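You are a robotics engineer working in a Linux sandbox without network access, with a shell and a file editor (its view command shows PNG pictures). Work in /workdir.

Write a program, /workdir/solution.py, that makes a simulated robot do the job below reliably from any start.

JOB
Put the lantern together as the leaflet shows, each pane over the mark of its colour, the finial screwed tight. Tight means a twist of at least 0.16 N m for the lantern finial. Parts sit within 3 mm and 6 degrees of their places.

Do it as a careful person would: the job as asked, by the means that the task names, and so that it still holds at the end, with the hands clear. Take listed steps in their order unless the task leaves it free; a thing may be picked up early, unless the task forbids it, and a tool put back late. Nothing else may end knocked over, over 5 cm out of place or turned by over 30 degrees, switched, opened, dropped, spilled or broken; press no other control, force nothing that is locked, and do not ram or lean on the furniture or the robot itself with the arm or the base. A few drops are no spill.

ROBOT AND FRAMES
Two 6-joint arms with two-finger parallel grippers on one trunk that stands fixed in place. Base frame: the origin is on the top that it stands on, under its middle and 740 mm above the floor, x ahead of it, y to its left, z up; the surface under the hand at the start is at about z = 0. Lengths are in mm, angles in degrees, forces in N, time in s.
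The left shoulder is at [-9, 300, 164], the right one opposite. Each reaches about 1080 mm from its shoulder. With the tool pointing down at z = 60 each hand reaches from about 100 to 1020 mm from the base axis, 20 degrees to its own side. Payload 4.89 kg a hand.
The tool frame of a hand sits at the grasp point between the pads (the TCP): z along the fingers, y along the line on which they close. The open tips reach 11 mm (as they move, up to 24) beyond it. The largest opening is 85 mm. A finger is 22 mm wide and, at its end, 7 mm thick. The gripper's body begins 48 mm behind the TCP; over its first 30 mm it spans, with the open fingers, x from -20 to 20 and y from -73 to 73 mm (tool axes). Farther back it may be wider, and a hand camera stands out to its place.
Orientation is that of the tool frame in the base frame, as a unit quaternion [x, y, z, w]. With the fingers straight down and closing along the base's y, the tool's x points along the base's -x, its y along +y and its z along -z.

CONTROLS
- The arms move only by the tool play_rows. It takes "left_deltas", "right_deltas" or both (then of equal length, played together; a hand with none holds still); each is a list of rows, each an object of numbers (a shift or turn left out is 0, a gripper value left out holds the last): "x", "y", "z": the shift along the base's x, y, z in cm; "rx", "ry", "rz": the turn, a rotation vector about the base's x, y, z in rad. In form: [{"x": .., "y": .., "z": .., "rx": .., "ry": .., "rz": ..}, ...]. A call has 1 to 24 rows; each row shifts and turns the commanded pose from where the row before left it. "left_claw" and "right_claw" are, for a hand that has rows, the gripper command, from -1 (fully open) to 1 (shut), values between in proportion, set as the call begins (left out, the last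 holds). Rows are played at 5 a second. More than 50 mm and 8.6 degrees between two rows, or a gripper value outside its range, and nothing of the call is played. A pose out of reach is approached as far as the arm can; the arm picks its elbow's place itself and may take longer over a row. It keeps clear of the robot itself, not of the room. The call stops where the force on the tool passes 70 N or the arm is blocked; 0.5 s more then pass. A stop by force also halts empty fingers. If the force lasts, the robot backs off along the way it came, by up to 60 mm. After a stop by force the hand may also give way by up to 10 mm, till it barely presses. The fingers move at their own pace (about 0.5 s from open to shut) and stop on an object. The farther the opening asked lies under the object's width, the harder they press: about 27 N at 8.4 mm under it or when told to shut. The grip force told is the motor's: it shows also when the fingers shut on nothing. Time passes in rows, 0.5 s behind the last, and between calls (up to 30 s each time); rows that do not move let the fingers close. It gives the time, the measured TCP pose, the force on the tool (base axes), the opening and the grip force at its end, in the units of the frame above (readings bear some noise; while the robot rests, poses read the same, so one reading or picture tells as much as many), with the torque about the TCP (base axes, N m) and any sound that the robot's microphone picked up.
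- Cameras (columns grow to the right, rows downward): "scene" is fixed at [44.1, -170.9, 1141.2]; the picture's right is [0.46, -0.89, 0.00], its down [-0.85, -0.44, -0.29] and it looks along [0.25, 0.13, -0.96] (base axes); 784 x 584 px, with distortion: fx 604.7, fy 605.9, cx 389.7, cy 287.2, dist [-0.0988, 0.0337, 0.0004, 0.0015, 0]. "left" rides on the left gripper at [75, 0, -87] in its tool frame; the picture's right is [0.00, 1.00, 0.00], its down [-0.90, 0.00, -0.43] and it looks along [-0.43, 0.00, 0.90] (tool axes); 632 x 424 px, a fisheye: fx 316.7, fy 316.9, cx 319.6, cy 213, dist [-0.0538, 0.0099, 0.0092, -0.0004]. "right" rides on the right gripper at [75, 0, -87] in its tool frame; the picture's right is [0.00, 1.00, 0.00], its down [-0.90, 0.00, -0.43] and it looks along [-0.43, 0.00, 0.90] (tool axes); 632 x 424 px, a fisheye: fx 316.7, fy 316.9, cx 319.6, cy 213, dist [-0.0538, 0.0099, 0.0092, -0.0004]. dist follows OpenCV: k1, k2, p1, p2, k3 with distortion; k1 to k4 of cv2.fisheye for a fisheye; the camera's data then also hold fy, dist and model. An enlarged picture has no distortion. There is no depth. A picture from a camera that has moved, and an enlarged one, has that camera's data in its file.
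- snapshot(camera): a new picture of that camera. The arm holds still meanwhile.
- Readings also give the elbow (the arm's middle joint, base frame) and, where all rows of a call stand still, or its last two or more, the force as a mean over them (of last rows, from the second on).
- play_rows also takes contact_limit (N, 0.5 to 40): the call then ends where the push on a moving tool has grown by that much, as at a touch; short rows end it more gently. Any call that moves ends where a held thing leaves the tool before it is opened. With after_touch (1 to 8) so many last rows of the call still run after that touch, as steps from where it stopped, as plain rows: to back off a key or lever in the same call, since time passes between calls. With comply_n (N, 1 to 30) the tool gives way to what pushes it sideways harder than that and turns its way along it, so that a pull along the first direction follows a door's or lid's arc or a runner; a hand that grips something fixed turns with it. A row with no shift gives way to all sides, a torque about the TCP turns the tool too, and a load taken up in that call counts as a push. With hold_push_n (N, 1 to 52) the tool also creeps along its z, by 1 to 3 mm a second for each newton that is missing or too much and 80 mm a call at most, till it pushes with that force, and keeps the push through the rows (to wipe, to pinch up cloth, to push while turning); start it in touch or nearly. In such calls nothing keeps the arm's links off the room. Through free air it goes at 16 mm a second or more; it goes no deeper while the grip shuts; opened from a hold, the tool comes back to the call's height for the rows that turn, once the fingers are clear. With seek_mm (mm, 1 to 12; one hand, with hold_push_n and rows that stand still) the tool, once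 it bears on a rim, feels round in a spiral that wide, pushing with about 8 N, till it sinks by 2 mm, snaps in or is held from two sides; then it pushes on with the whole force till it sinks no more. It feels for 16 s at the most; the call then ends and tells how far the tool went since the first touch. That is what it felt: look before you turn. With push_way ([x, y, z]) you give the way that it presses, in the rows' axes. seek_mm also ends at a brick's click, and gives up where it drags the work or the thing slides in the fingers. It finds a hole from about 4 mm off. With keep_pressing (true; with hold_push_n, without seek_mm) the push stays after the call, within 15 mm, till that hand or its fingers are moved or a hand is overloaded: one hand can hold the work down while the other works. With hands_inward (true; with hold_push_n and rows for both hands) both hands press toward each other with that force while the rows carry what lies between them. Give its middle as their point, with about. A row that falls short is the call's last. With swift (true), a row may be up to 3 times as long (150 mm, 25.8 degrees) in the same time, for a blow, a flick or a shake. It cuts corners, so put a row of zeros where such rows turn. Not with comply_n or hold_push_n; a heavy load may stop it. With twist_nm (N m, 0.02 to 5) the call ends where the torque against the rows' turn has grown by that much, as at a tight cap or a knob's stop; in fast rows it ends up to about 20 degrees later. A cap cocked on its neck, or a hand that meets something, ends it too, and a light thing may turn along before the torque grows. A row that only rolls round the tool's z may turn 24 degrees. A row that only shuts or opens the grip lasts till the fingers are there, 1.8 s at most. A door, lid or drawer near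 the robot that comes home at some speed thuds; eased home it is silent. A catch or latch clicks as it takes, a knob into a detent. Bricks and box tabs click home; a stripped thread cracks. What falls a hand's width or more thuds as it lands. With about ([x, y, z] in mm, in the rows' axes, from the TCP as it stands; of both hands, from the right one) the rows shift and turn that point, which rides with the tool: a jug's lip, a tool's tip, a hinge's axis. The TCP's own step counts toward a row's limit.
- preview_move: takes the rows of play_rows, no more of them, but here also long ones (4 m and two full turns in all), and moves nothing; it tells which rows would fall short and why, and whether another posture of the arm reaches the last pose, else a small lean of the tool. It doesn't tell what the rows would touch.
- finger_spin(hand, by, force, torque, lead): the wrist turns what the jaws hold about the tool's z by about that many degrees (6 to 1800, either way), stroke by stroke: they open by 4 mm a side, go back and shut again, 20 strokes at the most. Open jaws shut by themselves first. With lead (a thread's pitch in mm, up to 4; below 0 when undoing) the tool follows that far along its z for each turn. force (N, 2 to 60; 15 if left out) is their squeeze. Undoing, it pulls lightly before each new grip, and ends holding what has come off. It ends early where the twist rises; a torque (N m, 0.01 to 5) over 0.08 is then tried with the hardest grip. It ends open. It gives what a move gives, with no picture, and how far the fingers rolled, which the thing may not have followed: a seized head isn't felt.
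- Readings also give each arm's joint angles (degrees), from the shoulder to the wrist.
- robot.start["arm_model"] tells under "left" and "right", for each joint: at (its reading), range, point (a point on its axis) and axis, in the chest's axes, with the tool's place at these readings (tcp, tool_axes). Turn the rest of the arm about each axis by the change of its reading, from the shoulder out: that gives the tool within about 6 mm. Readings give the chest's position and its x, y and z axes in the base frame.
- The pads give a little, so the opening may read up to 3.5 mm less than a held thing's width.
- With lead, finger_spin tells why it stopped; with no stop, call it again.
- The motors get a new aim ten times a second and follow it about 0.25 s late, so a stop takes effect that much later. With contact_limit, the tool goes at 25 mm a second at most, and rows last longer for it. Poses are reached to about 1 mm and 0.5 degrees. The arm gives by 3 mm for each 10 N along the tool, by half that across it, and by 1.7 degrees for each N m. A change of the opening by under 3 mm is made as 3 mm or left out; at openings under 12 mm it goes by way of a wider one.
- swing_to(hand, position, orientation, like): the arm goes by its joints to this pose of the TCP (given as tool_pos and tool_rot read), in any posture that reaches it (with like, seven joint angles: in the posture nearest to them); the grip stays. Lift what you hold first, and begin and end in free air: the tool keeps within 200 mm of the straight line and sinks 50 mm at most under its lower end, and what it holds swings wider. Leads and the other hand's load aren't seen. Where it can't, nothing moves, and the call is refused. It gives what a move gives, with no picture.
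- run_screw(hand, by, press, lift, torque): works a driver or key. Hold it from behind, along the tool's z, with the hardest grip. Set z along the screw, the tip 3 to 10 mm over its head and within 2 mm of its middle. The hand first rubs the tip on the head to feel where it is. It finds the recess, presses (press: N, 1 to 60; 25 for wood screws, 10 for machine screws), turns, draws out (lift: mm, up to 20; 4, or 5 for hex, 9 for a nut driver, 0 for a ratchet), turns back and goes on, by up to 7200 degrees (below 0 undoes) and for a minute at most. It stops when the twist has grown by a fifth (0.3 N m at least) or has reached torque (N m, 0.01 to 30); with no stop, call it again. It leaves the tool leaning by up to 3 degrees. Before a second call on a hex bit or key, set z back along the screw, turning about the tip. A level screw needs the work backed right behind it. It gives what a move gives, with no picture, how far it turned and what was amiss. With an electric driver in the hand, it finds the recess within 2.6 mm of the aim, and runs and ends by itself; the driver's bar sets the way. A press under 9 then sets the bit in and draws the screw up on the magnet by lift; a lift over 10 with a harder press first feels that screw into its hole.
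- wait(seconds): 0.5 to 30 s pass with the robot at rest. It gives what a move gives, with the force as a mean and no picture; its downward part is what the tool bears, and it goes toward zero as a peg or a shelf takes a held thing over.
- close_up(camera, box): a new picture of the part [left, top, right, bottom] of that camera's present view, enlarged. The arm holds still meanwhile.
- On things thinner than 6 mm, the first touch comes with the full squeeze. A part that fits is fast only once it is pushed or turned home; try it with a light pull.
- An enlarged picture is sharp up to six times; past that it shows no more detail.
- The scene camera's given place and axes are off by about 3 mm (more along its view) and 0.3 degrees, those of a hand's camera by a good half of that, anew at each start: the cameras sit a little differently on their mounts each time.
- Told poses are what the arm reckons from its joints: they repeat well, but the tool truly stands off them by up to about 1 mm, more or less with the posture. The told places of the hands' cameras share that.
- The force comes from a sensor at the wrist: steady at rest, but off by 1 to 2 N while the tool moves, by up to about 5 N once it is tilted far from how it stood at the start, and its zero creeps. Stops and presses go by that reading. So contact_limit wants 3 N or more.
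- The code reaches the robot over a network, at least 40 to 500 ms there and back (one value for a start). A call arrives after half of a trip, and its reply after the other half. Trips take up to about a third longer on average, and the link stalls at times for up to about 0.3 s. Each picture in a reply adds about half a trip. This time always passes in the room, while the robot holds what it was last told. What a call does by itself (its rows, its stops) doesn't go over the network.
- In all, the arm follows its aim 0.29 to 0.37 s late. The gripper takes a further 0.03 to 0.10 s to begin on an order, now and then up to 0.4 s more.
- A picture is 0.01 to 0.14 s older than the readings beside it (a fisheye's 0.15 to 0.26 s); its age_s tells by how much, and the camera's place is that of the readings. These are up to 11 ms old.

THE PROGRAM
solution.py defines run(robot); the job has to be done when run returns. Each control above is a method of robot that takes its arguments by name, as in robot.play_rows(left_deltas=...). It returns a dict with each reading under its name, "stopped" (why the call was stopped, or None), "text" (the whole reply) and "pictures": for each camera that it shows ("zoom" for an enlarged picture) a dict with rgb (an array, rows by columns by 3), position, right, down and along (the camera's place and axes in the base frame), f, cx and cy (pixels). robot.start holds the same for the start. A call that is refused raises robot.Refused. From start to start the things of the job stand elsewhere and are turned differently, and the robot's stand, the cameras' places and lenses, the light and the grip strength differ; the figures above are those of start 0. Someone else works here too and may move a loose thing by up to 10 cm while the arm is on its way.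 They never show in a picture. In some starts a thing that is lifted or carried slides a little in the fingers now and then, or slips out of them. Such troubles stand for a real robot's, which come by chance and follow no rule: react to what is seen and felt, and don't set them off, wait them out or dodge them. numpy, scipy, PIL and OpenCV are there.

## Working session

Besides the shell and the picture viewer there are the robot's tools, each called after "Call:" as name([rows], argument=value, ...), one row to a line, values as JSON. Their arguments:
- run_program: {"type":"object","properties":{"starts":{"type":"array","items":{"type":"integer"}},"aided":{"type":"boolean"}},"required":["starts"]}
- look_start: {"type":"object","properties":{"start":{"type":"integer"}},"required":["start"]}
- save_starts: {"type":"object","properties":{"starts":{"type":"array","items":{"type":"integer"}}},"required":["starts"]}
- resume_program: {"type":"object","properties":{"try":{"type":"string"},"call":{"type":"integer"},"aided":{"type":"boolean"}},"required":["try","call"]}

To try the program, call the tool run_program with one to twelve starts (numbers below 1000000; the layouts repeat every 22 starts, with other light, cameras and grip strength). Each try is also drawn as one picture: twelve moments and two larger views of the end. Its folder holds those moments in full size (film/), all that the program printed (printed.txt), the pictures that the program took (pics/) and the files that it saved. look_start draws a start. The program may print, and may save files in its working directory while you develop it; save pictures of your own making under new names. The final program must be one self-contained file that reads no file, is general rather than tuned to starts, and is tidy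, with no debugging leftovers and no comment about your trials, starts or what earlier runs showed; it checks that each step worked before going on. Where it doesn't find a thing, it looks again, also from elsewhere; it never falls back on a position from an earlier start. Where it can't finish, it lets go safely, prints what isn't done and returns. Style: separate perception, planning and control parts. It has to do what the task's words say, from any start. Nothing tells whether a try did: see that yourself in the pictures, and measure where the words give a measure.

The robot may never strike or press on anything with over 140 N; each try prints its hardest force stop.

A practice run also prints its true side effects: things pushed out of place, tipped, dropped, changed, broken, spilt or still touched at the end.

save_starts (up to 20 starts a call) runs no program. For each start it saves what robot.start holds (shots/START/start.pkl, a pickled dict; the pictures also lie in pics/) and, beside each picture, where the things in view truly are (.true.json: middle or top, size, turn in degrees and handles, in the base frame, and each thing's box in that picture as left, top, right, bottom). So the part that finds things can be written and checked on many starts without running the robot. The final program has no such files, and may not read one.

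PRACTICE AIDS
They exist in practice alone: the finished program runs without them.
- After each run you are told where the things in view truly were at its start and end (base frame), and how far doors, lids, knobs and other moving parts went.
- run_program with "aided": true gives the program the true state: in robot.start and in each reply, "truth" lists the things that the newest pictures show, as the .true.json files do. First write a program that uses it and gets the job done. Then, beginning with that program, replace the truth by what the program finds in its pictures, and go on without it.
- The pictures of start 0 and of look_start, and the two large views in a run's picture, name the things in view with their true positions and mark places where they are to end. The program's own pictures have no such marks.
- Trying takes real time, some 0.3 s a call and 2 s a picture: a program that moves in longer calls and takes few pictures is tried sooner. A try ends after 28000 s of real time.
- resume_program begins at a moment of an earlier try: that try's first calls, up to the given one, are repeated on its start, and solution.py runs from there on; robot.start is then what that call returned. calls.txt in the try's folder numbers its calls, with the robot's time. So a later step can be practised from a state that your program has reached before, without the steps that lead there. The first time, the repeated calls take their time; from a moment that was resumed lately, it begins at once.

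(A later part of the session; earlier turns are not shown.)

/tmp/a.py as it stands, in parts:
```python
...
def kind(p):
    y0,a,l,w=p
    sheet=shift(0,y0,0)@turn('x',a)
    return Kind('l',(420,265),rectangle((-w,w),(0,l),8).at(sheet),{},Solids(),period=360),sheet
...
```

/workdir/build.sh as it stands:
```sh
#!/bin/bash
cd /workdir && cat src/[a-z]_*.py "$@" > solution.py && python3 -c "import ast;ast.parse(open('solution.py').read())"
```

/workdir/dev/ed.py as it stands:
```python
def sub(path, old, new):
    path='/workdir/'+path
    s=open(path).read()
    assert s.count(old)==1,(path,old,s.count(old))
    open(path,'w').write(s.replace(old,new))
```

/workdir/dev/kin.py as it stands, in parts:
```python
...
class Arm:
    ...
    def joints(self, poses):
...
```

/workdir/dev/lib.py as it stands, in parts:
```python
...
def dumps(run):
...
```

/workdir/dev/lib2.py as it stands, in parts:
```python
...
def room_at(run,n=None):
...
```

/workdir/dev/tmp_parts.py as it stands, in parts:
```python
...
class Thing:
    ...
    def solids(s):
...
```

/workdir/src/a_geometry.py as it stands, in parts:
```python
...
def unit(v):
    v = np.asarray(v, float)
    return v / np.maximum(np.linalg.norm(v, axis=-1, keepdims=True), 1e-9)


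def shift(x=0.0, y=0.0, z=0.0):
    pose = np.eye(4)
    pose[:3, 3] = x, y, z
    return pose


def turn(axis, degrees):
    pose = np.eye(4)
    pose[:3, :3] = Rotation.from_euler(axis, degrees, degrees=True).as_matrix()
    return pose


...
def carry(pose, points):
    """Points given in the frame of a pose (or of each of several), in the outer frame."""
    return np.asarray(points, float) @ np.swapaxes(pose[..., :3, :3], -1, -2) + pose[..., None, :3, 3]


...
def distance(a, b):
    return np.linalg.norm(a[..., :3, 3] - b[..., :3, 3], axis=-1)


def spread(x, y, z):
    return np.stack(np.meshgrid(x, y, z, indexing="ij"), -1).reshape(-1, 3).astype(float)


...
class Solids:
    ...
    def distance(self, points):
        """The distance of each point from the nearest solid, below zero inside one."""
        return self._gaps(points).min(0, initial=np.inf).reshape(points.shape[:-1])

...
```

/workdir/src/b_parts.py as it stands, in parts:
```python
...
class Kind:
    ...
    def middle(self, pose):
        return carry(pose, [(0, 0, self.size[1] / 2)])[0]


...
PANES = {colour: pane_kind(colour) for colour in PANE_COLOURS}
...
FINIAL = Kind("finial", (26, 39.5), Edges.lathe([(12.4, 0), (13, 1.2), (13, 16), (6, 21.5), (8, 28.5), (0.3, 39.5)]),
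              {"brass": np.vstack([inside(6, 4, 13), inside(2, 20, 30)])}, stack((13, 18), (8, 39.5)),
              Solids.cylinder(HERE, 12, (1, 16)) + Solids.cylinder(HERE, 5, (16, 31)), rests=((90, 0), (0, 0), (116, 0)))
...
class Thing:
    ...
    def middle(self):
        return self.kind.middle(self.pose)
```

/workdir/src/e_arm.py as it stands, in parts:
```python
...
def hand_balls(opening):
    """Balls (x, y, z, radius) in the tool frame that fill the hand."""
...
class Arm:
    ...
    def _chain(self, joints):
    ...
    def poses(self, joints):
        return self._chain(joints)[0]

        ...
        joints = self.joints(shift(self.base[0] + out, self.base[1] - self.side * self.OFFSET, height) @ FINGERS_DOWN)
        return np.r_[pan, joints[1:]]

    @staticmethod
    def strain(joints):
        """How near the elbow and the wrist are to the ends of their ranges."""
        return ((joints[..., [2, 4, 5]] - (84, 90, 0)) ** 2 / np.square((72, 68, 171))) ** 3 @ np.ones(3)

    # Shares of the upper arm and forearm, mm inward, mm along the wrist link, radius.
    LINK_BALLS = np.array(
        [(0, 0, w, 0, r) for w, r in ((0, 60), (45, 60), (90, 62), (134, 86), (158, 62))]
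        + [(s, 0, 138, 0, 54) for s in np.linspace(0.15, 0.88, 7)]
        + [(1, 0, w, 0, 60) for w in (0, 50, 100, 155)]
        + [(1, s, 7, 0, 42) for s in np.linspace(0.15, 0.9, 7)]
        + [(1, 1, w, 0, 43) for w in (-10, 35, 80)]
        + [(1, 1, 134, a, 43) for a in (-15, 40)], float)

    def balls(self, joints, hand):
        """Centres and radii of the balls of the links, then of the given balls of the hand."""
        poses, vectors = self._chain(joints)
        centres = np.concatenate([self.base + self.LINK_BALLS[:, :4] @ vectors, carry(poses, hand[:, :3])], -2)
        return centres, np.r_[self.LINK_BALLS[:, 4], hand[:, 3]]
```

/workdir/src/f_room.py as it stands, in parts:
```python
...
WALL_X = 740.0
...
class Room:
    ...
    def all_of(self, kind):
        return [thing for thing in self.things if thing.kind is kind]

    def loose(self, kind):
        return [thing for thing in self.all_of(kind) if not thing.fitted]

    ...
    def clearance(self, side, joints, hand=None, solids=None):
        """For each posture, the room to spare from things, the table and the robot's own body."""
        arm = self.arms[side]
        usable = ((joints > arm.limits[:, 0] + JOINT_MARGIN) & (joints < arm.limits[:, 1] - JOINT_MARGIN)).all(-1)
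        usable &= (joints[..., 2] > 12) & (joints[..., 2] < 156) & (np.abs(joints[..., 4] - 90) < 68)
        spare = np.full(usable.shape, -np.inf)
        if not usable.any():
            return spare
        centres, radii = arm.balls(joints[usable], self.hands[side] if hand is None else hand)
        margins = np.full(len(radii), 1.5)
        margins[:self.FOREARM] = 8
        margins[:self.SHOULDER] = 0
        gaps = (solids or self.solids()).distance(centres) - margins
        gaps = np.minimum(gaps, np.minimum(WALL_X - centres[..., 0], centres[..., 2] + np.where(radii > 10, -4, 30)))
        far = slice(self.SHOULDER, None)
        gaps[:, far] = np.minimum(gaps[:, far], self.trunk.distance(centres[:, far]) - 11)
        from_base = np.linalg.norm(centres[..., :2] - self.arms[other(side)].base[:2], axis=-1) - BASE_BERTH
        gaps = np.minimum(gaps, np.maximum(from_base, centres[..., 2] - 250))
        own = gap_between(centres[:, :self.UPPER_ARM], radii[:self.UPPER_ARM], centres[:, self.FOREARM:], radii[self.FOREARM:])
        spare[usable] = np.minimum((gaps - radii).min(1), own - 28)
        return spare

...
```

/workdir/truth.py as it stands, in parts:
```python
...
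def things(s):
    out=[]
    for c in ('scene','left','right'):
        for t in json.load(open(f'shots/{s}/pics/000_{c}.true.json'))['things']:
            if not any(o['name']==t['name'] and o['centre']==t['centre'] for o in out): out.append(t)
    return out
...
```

```bash
cd /workdir; sed -n 324,338p runs/038_start306/log.txt | cut -c1-200; echo; awk -F'[][]' '$2>=255 && $2<=300' runs/038_start304/log.txt | grep -v search | cut -c1-190;  awk -F'[][]' '$2>=345 && $2<=353' runs/038_start304/log.txt | grep -v search | cut -c1-190; cat > dev/t35.py <<'EOF'
exec(open('/workdir/dev/lib2.py').read())
D=dumps('038_start306'); n=max(k for k in D if k<=386); R=room_at('038_start306',n); d=D[n]; arm=R.arms['right']
print(n,d['side'],arm.joints(d['tool']).round(0),d['tool'][:3,3].round(), [(t.kind.name,t.middle().round().tolist()) for t in R.things if not t.fitted])
for q in np.linspace(arm.joints(d['tool']),[36,32,140,209,117,-149],5):
    c,r=arm.balls(q,hand_balls(40)); g=R.solids(without=R.all_of(FINIAL)).distance(c)-r; z=c[:,2]-r
    print(q.round(0),arm.poses(q)[:3,3].round(),[(int(i),round(g[i],1),c[i].round().tolist()) for i in np.argsort(g[:28])[:3]],'low',[(int(i),round(z[i],1)) for i in np.argsort(z[:28])[:2]])
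EOF
python3 dev/t35.py | sed 's/np.float64//g'
```

```text
[379] PICK finial right at [450.0, -117.0, 13.0] tilt45 cost36 q[36.0, 32.0, 140.0, 209.0, 117.0, -149.0] t=1812
[383]   search finial [451.0, -116.6, 12.0] yaw175.7 lean90.0 s0.81 p0.99 v1.00 m89 GOOD pic383 err[1.0, 0.4, -1.0] T(yaw177 tilt90)
[383]   measure finial [450.9, -116.7, 12.7] yaw175.6 lean90.0 s0.76 p0.99 v1.00 m79 GOOD pic383 err[0.9, 0.3, -0.3] T(yaw177 tilt90)
[386]   STOP play_rows stopped in row 9 (right hand): the arm was blocked (forearm on something outside); the commanded pose is now the measured one None
[386]   !feel Setback stopped in row 9 (right hand): the arm was blocked (forearm on something outside); the commanded pose is now the measured one
[387]   slide off[-0.4, -0.5, 0.2] 0.19
[387]   !_fetch Setback stopped in row 9 (right hand): the arm was blocked (forearm on something outside); the commanded pose is now the measured one
[387] PICK finial right at [451.0, -117.0, 13.0] tilt45 cost32 q[36.0, 32.0, 140.0, 209.0, 117.0, -149.0] t=1852
[389]   search finial [451.0, -116.6, 11.8] yaw175.7 lean90.0 s0.80 p0.99 v1.00 m85 GOOD pic389 err[1.0, 0.4, -1.2] T(yaw177 tilt90)
[389]   measure finial [450.9, -116.6, 12.5] yaw175.6 lean90.0 s0.77 p0.99 v1.00 m79 GOOD pic389 err[0.9, 0.4, -0.5] T(yaw177 tilt90)
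[392]   STOP play_rows stopped in row 9 (right hand): the arm was blocked (forearm on something outside); the commanded pose is now the measured one None
[392]   !feel Setback stopped in row 9 (right hand): the arm was blocked (forearm on something outside); the commanded pose is now the measured one
[393]   slide off[-0.7, -0.2, -0.2] 0.18
[393]   !_fetch Setback stopped in row 9 (right hand): the arm was blocked (forearm on something outside); the commanded pose is now the measured one
[393] PICK finial right at [451.0, -117.0, 13.0] tilt45 cost32 q[36.0, 32.0, 140.0, 209.0, 117.0, -149.0] t=1879

[255]   slide off[0.2, 0.6, -3.2] 0.25
[255] PUT final=False [609.0, 203.0, 2.0] lean90 cost-12 q[13.0, 24.0, 113.0, 137.0, 90.0, 43.0]
[258]   in_hand d[-0.8, -6.9, 0.6, -4.2, 0.1, -0.1] red pane [568.8, 180.1, 68.6] yaw-150.2 lean85.8 s0.79 p0.78 v0.97 m127 GOOD pic258 err[-0.2, 0.1, -1.4] T(yaw-60 tilt84)
[260]     feel left touched=False off[-0.1, -0.2, 0.7] F[-0.5, 0.7, -0.1]
[262]     feel left touched=True off[0.2, -0.1, 1.4] F[-0.1, 0.5, 0.6]
[262]   sink h-1.6 red pane
[263]   grip 49.0 -> 48.8
[264]   slide off[-0.5, 0.1, 0.1] 0.26
[264] PICK red pane left at [570.0, 180.0, 2.0] tilt50E cost12 q[28.0, 31.0, 126.0, 181.0, 123.0, 51.0] t=1223
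[266]   measure red pane [571.7, 181.0, 1.6] yaw-149.9 lean90.0 s0.98 p1.00 v1.00 m251 GOOD pic266 err[0.7, 1.0, -0.4] T(yaw-60 tilt90)
[267]   slide off[0.4, 0.1, -0.3] 0.20
[269]     feel left touched=False off[1.7, -0.3, 3.9] F[0.7, 2.9, -0.7]
[270]   slide off[-1.3, 0.5, -4.4] 0.20
[270]   !_fetch Setback the fingers did not get down to it
[270] PICK red pane left at [572.0, 181.0, 2.0] tilt50E cost11 q[28.0, 31.0, 126.0, 181.0, 123.0, 51.0] t=1238
[272]   measure red pane [571.9, 181.2, 1.3] yaw-149.9 lean90.0 s0.99 p1.00 v1.00 m254 GOOD pic272 err[0.9, 1.2, -0.7] T(yaw-60 tilt90)
[273]   slide off[0.1, 0.4, 0.3] 0.21
[275]     feel left touched=False off[1.4, -0.1, 4.2] F[0.1, 2.9, -0.7]
[276]   slide off[-1.5, 0.8, -3.6] 0.18
[276]   !_fetch Setback the fingers did not get down to it
[276] PICK red pane left at [572.0, 181.0, 1.0] tilt50E cost17 q[28.0, 31.0, 126.0, 181.0, 123.0, -129.0] t=1252
[280]   measure red pane [571.1, 180.7, 1.1] yaw-149.8 lean90.0 s1.00 p1.00 v1.00 m201 GOOD pic280 err[0.1, 0.7, -0.9] T(yaw-60 tilt90)
[281]   slide off[-0.6, -0.2, -0.4] 0.17
[283]     feel left touched=False off[1.2, -0.5, 4.3] F[0.1, 2.8, -0.5]
[284]   slide off[-1.5, 0.5, -4.7] 0.29
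[284]   !_fetch Setback the fingers did not get down to it
[284] PICK red pane left at [571.0, 181.0, 1.0] tilt50E cost14 q[28.0, 31.0, 126.0, 181.0, 123.0, -129.0] t=1280
[286]   measure red pane [571.1, 180.6, 1.1] yaw-149.8 lean90.0 s1.00 p1.00 v1.00 m197 GOOD pic286 err[0.1, 0.6, -0.9] T(yaw-60 tilt90)
[287]   slide off[-0.3, 0.9, 0.4] 0.63
[289]     feel left touched=False off[1.6, 0.1, 3.2] F[0.5, 3.0, -0.8]
[290]   slide off[-1.1, 0.3, -2.5] 0.40
[290]   !_fetch Setback the fingers did not get down to it
[290] PICK red pane left at [571.0, 181.0, 1.0] tilt90E cost-11 q[10.0, 26.0, 110.0, 136.0, 90.0, 40.0] t=1304
[293]   measure red pane [571.3, 180.7, 1.0] yaw-149.8 lean90.0 s1.00 p1.00 v1.00 m225 GOOD pic293 err[0.3, 0.7, -1.0] T(yaw-60 tilt90)
[294]   slide off[0.5, 0.1, -0.8] 0.25
[296]     feel left touched=False off[-0.3, 0.4, -0.3] F[-0.2, 0.4, 0.3]
[297]   grip 0 -> 40.0
[298]   STOP play_rows stopped in row 5 (left hand): the held thing left the tool; the commanded pose is now the measured one None
[298]   !slide Setback it slipped out of the fingers
[298]   !_fetch Setback it slipped out of the fingers
[345]   slide off[0.4, 0.5, -0.1] 0.30
[345] PICK red pane left at [570.0, 180.0, 2.0] tilt50E cost16 q[-6.0, 32.0, 102.0, 108.0, 59.0, -133.0] t=1608
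[348]   measure red pane [569.6, 178.9, 1.4] yaw60.3 lean90.0 s0.96 p1.00 v1.00 m221 GOOD pic348 err[-0.4, -0.1, -0.6] T(yaw-30 tilt90)
[349]   slide off[-0.4, -0.4, 0.1] 0.38
[351]     feel left touched=False off[0.1, 0.6, 0.2] F[0.0, -0.6, -0.8]
[352]   grip 0 -> 40.0
[353]   slide off[-0.4, -0.9, -2.0] 0.29
[353] PUT final=False [346.0, 104.0, 11.0] lean0 cost34 q[-0.0, 5.0, 133.0, 107.0, 48.0, 49.0]
383 right [  35.   17.  140.  195.  117. -149.] [ 443. -117.   98.] [('leaflet', [626.0, 196.0, 134.0]), ('frame', [238.0, 113.0, 58.0]), ('rack', [314.0, -159.0, 13.0]), ('green pane', [337.0, -227.0, 56.0]), ('blue pane', [322.0, -182.0, 56.0]), ('yellow pane', [291.0, -91.0, 56.0]), ('rack', [250.0, 352.0, 13.0]), ('blue pane', [255.0, 328.0, 57.0]), ('green pane', [244.0, 375.0, 57.0]), ('yellow pane', [233.0, 422.0, 57.0]), ('finial', [450.0, -117.0, 13.0])]
[  35.   17.  140.  195.  117. -149.] [ 443. -117.   98.] [(23, (71.3), [292.0, -267.0, 208.0]), (24, (75.5), [266.0, -231.0, 208.0]), (25, (80.8), [239.0, -194.0, 208.0])] low [(3, (78.0)), (2, (102.0))]
[  36.   21.  140.  198.  117. -149.] [ 444. -115.   80.] [(23, (53.8), [293.0, -265.0, 190.0]), (24, (59.0), [267.0, -229.0, 190.0]), (25, (64.9), [241.0, -192.0, 190.0])] low [(3, (78.0)), (2, (102.0))]
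[  36.   25.  140.  202.  117. -149.] [ 444. -113.   61.] [(23, (37.0), [294.0, -264.0, 172.0]), (24, (43.5), [268.0, -228.0, 172.0]), (25, (50.3), [241.0, -191.0, 172.0])] low [(3, (78.0)), (2, (102.0))]
[  36.   28.  140.  205.  117. -149.] [ 443. -113.   43.] [(23, (21.6), [293.0, -264.0, 154.0]), (24, (29.9), [267.0, -227.0, 154.0]), (25, (37.9), [241.0, -191.0, 154.0])] low [(3, (78.0)), (2, (102.0))]
[  36.   32.  140.  209.  117. -149.] [ 442. -113.   24.] [(23, (8.8), [292.0, -264.0, 136.0]), (24, (19.4), [266.0, -227.0, 136.0]), (25, (28.9), [239.0, -191.0, 136.0])] low [(3, (78.0)), (26, (84.2))]
```

```bash
cd /workdir; cat >> dev/t35.py <<'EOF'
print([(int(i),round(g[i],1),c[i].round().tolist(),r[i]) for i in np.argsort(g)[:14]])
print([ (t['name'],t['centre'],t['yaw'],t['tilt']) for t in d['truth']])
EOF
python3 dev/t35.py | sed 's/np.float64//g' | tail -2; sed -n 383,388p runs/038_start306/calls.txt; grep -l "forearm\|upper arm\|something outside" runs/*/log.txt; grep -h "something outside" runs/*/log.txt | grep STOP | sed 's/.*blocked//' | sort | uniq -c
```

```text
[(31, (2.5), [330.0, -105.0, 138.0], (42.0)), (35, (7.5), [340.0, -105.0, 68.0], (27.0)), (23, (8.8), [292.0, -264.0, 136.0], (43.0)), (32, (11.4), [356.0, -107.0, 111.0], (39.0)), (24, (19.4), [266.0, -227.0, 136.0], (43.0)), (30, (23.7), [302.0, -102.0, 167.0], (42.0)), (58, (25.4), [382.0, -164.0, 81.0], (17.0)), (25, (28.9), [239.0, -191.0, 136.0], (43.0)), (27, (33.3), [233.0, -128.0, 160.0], (43.0)), (22, (43.7), [278.0, -253.0, 175.0], (42.0)), (57, (44.4), [398.0, -155.0, 66.0], (16.0)), (36, (49.3), [393.0, -109.0, 74.0], (24.0)), (29, (52.4), [272.0, -100.0, 196.0], (42.0)), (26, (53.5), [198.0, -154.0, 127.0], (43.0))]
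[('lantern frame', [238.0, 114.0, 58.0], 76.0, 0), ('lantern pane', [177.0, 129.0, 70.0], 76.0, 0), ('lantern pane', [256.0, 328.0, 58.0], 14.0, 0), ('lantern roof', [238.0, 113.0, 168.0], -104.0, 0), ('lantern pane', [298.0, 98.0, 70.0], 76.0, 0), ('lantern pane', [292.0, -91.0, 58.0], 18.0, 0), ('lantern candle', [238.0, 114.0, 65.0], -21.0, 0), ('lantern pane', [245.0, 375.0, 58.0], 14.0, 0), ('lantern pane', [322.0, -182.0, 58.0], 18.0, 0), ('lantern pane', [233.0, 421.0, 58.0], 14.0, 0), ('candle cup', [238.0, 115.0, 39.0], -168.0, 0), ('lantern dome', [238.0, 113.0, 199.0], 161.0, 0), ('lantern pane', [337.0, -228.0, 58.0], 18.0, 0), ('lantern finial', [450.0, -117.0, 13.0], 177.0, 90), ('pane holder', [315.0, -160.0, 14.0], -72.0, 0), ('leaflet', [625.0, 198.0, 133.0], -97.0, 0)]
383 1258.8 s close_up
384 1261.3 s play_rows
385 1265.1 s play_rows
386 1268.4 s play_rows
387 1270.3 s play_rows
388 1278.2 s play_rows
runs/038_start306/log.txt
      3  (forearm on something outside); the commanded pose is now the measured one None
```

View /workdir/runs/038_start306/film.png

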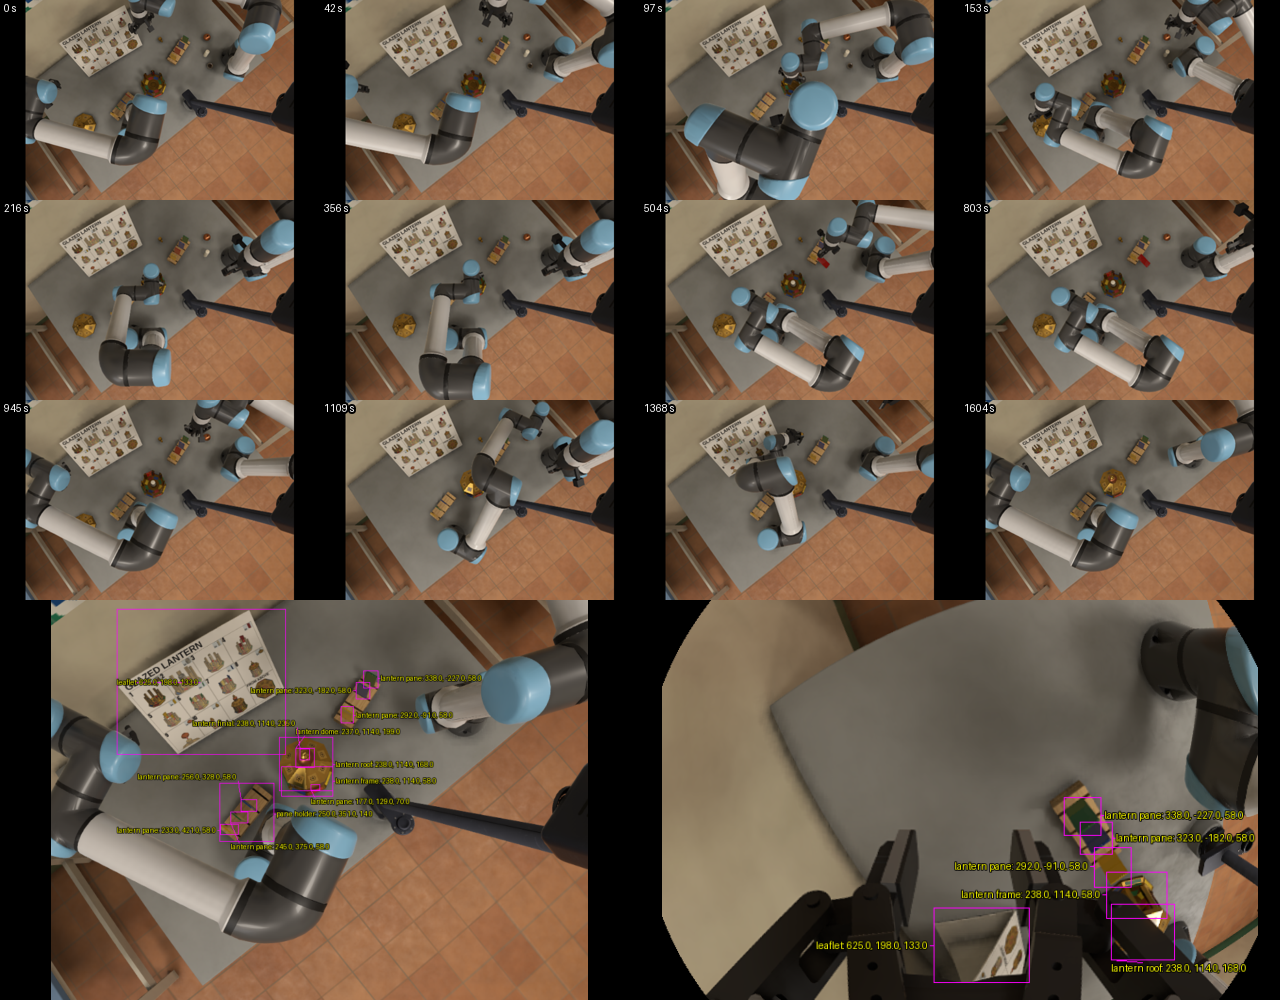

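```bash
cd /workdir; cat > dev/t36.py <<'EOF'
exec(open('/workdir/dev/lib2.py').read())
def rel(R,side,q,truth):
    arm=R.arms[side]; P,(up,fore,inw,link)=arm._chain(np.array(q,float)); W=arm.base+up+fore
    f=unit(fore); n=np.cross(f,inw)
    for t in truth:
        if t['name']!='lantern pane': continue
        pts=carry(shift(*t['centre'])@turn('z',t['yaw']),spread(np.linspace(-20,20,21),[-2,2],[45.5]))
        d=pts-W; k=np.linalg.norm(d-np.clip(d@inw,0,10)[:,None]*inw,axis=1).argmin()
        if np.linalg.norm(d[k])<110: print('  pane',t['centre'],'along',round(d[k]@f,1),'w',round(d[k]@inw,1),'perp',round(d[k]@n,1),'dist',round(np.linalg.norm(d[k]),1))
D=dumps('038_start306'); R=room_at('038_start306',383); arm=R.arms['right']
goal=arm.poses(np.array([36,32,140,209,117,-149.])); top=D[383]['tool']
for h in (0,6,12):
    T=top.copy(); T[2,3]=goal[2,3]+h; print('306 h',h); rel(R,'right',arm.joints(T),D[383]['truth'])
D=dumps('038_start304'); R=room_at('038_start304',266); arm=R.arms['left']
for n in (266,272):
    top=D[n]['tool']; print(n,top[:3,3].round(),arm.joints(top).round())
    th=R.loose(PANES['red'])[0]
    goal=arm.poses(np.array([28,31,126,181,123,51.])); print(goal[:3,3].round())
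    for h in (0,4):
        T=top.copy(); T[2,3]=top[2,3]-70+h; print('304 h',h,T[:3,3].round(),arm.joints(T).round()); rel(R,'left',arm.joints(T),D[n]['truth']+[dict(name='lantern pane',centre=[416,230,58],yaw=-29),dict(name='lantern pane',centre=[392,188,58],yaw=-29)])
EOF
python3 dev/t36.py | sed 's/np.float64//g'
```

```text
306 h 0
  pane [322.0, -182.0, 58.0] along 37.8 w 46.0 perp 50.0 dist 77.7
  pane [337.0, -228.0, 58.0] along 35.9 w -0.2 perp 35.7 dist 50.6
306 h 6
  pane [322.0, -182.0, 58.0] along 44.7 w 46.0 perp 48.3 dist 80.3
  pane [337.0, -228.0, 58.0] along 42.6 w -0.2 perp 34.0 dist 54.5
306 h 12
  pane [322.0, -182.0, 58.0] along 51.6 w 46.0 perp 46.4 dist 83.2
  pane [337.0, -228.0, 58.0] along 49.2 w -0.2 perp 32.1 dist 58.7
266 [539. 162.  92.] [ 28.  21. 125. 170. 123.  51.]
[541. 162.  23.]
304 h 0 [539. 162.  22.] [ 28.  31. 126. 181. 123.  51.]
  pane [392.0, 188.0, 58.0] along 63.0 w 45.4 perp 14.0 dist 78.9
  pane [416.0, 230.0, 58.0] along 63.5 w 1.1 perp 12.8 dist 64.8
  pane [416, 230, 58] along 63.5 w 1.1 perp 12.8 dist 64.8
  pane [392, 188, 58] along 63.0 w 45.4 perp 14.0 dist 78.9
304 h 4 [539. 162.  26.] [ 28.  30. 126. 180. 123.  51.]
  pane [392.0, 188.0, 58.0] along 66.5 w 45.4 perp 16.3 dist 82.1
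  pane [416.0, 230.0, 58.0] along 67.0 w 1.1 perp 15.1 dist 68.7
  pane [416, 230, 58] along 67.0 w 1.1 perp 15.1 dist 68.7
  pane [392, 188, 58] along 66.5 w 45.4 perp 16.3 dist 82.1
272 [541. 163.  93.] [ 28.  21. 125. 169. 123.  51.]
[541. 162.  23.]
304 h 0 [541. 163.  23.] [ 28.  31. 126. 180. 123.  51.]
  pane [392.0, 188.0, 58.0] along 62.9 w 46.5 perp 16.6 dist 80.0
  pane [414.0, 227.0, 58.0] along 63.4 w 5.7 perp 15.6 dist 65.5
  pane [416, 230, 58] along 63.5 w 2.1 perp 15.3 dist 65.3
  pane [392, 188, 58] along 62.9 w 46.5 perp 16.6 dist 80.0
304 h 4 [541. 163.  27.] [ 28.  30. 126. 180. 123.  51.]
  pane [392.0, 188.0, 58.0] along 66.4 w 46.5 perp 18.9 dist 83.2
  pane [414.0, 227.0, 58.0] along 66.8 w 5.7 perp 17.9 dist 69.4
  pane [416, 230, 58] along 67.0 w 2.1 perp 17.6 dist 69.3
  pane [392, 188, 58] along 66.4 w 46.5 perp 18.9 dist 83.2
```

```bash
cd /workdir; cat > /tmp/e4.py <<'EOF'
exec(open('/workdir/dev/ed.py').read())
sub('src/e_arm.py','''    # Shares of the upper arm and forearm, mm inward, mm along the wrist link, radius.
    LINK_BALLS = np.array(
        [(0, 0, w, 0, r) for w, r in ((0, 60), (45, 60), (90, 62), (134, 86), (158, 62))]
        + [(s, 0, 138, 0, 54) for s in np.linspace(0.15, 0.88, 7)]
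        + [(1, 0, w, 0, 60) for w in (0, 50, 100, 155)]
        + [(1, s, 7, 0, 42) for s in np.linspace(0.15, 0.9, 7)]
        + [(1, 1, w, 0, 43) for w in (-10, 35, 80)]
        + [(1, 1, 134, a, 43) for a in (-15, 40)], float)
''','''    # Shares of the upper arm and forearm, mm inward, mm along the wrist link, radius, berth given to things.
    LINK_BALLS = np.array(
        [(0, 0, w, 0, r, 0) for w, r in ((0, 60), (45, 60), (90, 62), (134, 86), (158, 62))]
        + [(s, 0, 138, 0, 54, 25) for s in np.linspace(0.15, 0.88, 7)]
        + [(1, 0, w, 0, 60, 25) for w in (0, 50, 100, 155)]
        + [(1, s, 7, 0, 42, 32) for s in np.linspace(0.15, 1, 7)]
        + [(1, 1, w, 0, 43, 12) for w in (-10, 35, 80)]
        + [(1, 1, 134, a, 43, 12) for a in (-15, 40)], float)
''')
sub('src/f_room.py','''        margins = np.full(len(radii), 1.5)
        margins[:self.FOREARM] = 8
        margins[:self.SHOULDER] = 0
        gaps = (solids or self.solids()).distance(centres) - margins
        gaps = np.minimum(gaps, np.minimum(WALL_X - centres[..., 0], centres[..., 2] + np.where(radii > 10, -4, 30)))
''','''        berths = np.r_[arm.LINK_BALLS[:, 5], np.where(radii > 40, 5.0, 1.5)[len(arm.LINK_BALLS):]]
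        from_room = np.minimum(WALL_X - centres[..., 0], centres[..., 2] + np.where(radii > 10, -2.5, 30))
        gaps = np.minimum((solids or self.solids()).distance(centres), from_room) - berths
''')
EOF
python3 /tmp/e4.py; export OMP_NUM_THREADS=1 OPENBLAS_NUM_THREADS=1; (timeout 570 python3 dev/t33.py 0 1 2 3 4 5 6 7 8 9 10 > /tmp/a.txt 2>&1 &  timeout 570 python3 dev/t33.py 11 12 13 14 15 16 17 18 19 20 21 > /tmp/b.txt 2>&1; wait); cat /tmp/a.txt /tmp/b.txt | sed 's/ [a-z]*:[lr]0\b\( \|$\)/ . /g; s/ [a-z]*:[lr]0\( \|$\)/ . /g'
```

```text
0 . can:r30 . . . . . . . . . . fin:r90>r50>r0 29s
1 . . . . . . . gre:r40>r0 . blu:l15 . dom:r40>r0 fin:r50>r0 30s
2 . can:r15 . red:r15 . . . . . blu:r15 . . fin:r50>r0 8s
3 . . . . . . . . . . . . fin:r40>r0 10s
4 cup:r15>r0 can:l15 . . . . . . . . . . fin:r40>r0 14s
5 . can:l15 . . . . . . . . . . fin:r40>l0 10s
6 . . . . . . . . . . . . fin:r50>l0 11s
7 . . . red:r15 . yel:l30>l0 . gre:r15 . blu:r15 . . fin:r120>l50>l0 40s
8 cup:l30>r0 . . . . . . . . . . . fin:r105>r50>r0 38s
9 . . . . . . . . . . . . fin:r120>r50>r0 33s
10 drag right [ -0. -25.] yaw180 . . . . . . . gre:l15 . . . . fin:r50>l0 12s
11 . . . . . . . . . . . . fin:r45>r0 11s
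12 . . . . . . . . . . . . fin:r40>r0 7s
13 cup:l15>r0 . . . . . . . . . . . fin:l90>l50>l0 40s
14 . can:l15 . . . . . . . . . . fin:r50>r0 11s
15 cup:r30>r0 . . . . . . . . . . . fin:r90>l50>r0 40s
16 . . . . . . . . . . . . fin:r40>r0 8s
17 . . . . . . . . . . . . fin:r40>r0 10s
18 . . . . . . . . . . . dom:r15 fin:r50>r0 10s
19 . . . . . . . . . . . . fin:r40>l0 12s
20 . . . . . . . . . . . . fin:r50>l0 11s
21 . . . . . . . . . . . . fin:r40>r0 9s
```

```bash
cd /workdir; for f in runs/03[0-8]_*/log.txt; do grep -H -B4 -A1 "left the tool" $f | grep "left the tool\|!\|grip 0" | awk -v r=$(basename $(dirname $f)) '{sub(/^[^[]*/,""); printf "%s | ", substr($0,1,60)} END{if(NR)print r}'; done | cut -c1-260
```

```text
[271]   grip 0 -> 4.0 | [272]   STOP play_rows stopped in row 6 (left hand): the hel | [272]   !slide Setback it slipped out of the fingers | 032_start183
[153]   grip 0 -> 4.0 | [154]   STOP play_rows stopped in row 5 (left hand): the hel | [154]   !slide Setback it slipped out of the fingers | [375]   grip 0 -> 26.0 | [377]   STOP play_rows stopped in row 5 (left hand): the hel | [377]   !try_to_go Setback it 
[257]   grip 0 -> 4.1 | [258]   STOP play_rows stopped in row 5 (left hand): the hel | [258]   !slide Setback it slipped out of the fingers | 034_start216
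[343]   grip 0 -> 25.7 | [345]   STOP play_rows stopped in row 7 (left hand): the hel | [345]   !try_to_go Setback it slipped out of the fingers | 034_start218
[63]   grip 0 -> 49.6 | [64]   STOP play_rows stopped in row 7 (left hand): the held | [64]   !slide Setback it slipped out of the fingers | 035_start226
[601]   grip 0 -> 50.4 | [603]   STOP play_rows stopped in row 6 (right hand): the he | [603]   !try_to_go Setback it slipped out of the fingers | 036_start242
[517]   grip 0 -> 3.9 | [518]   STOP play_rows stopped in row 5 (left hand): the hel | [518]   !slide Setback it slipped out of the fingers | [580]   grip 0 -> 49.1 | [581]   STOP play_rows stopped in row 7 (left hand): the hel | [581]   !slide Setback it slip
[687]   grip 0 -> 25.9 | [688]   STOP play_rows stopped in row 7 (right hand): the he | [688]   !slide Setback it slipped out of the fingers | 036_start250
[209]   grip 0 -> 25.6 | [210]   STOP play_rows stopped in row 7 (left hand): the hel | [210]   !slide Setback it slipped out of the fingers | [735]   grip 0 -> 40.0 | [736]   STOP play_rows stopped in row 9 (left hand): the hel | [736]   !slide Setback it sli
[80]   grip 0 -> 34.4 | [81]   STOP play_rows stopped in row 5 (right hand): the hel | [81]   !slide Setback it slipped out of the fingers | 037_start269
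[86]   grip 0 -> 34.4 | [87]   STOP play_rows stopped in row 5 (right hand): the hel | [87]   !slide Setback it slipped out of the fingers | 038_start296
[297]   grip 0 -> 40.0 | [298]   STOP play_rows stopped in row 5 (left hand): the hel | [298]   !slide Setback it slipped out of the fingers | 038_start304
```

```bash
cd /workdir; ./build.sh dev/log.py
rm -rf src_038; cp -r src src_038
```

```text
(no output)
```

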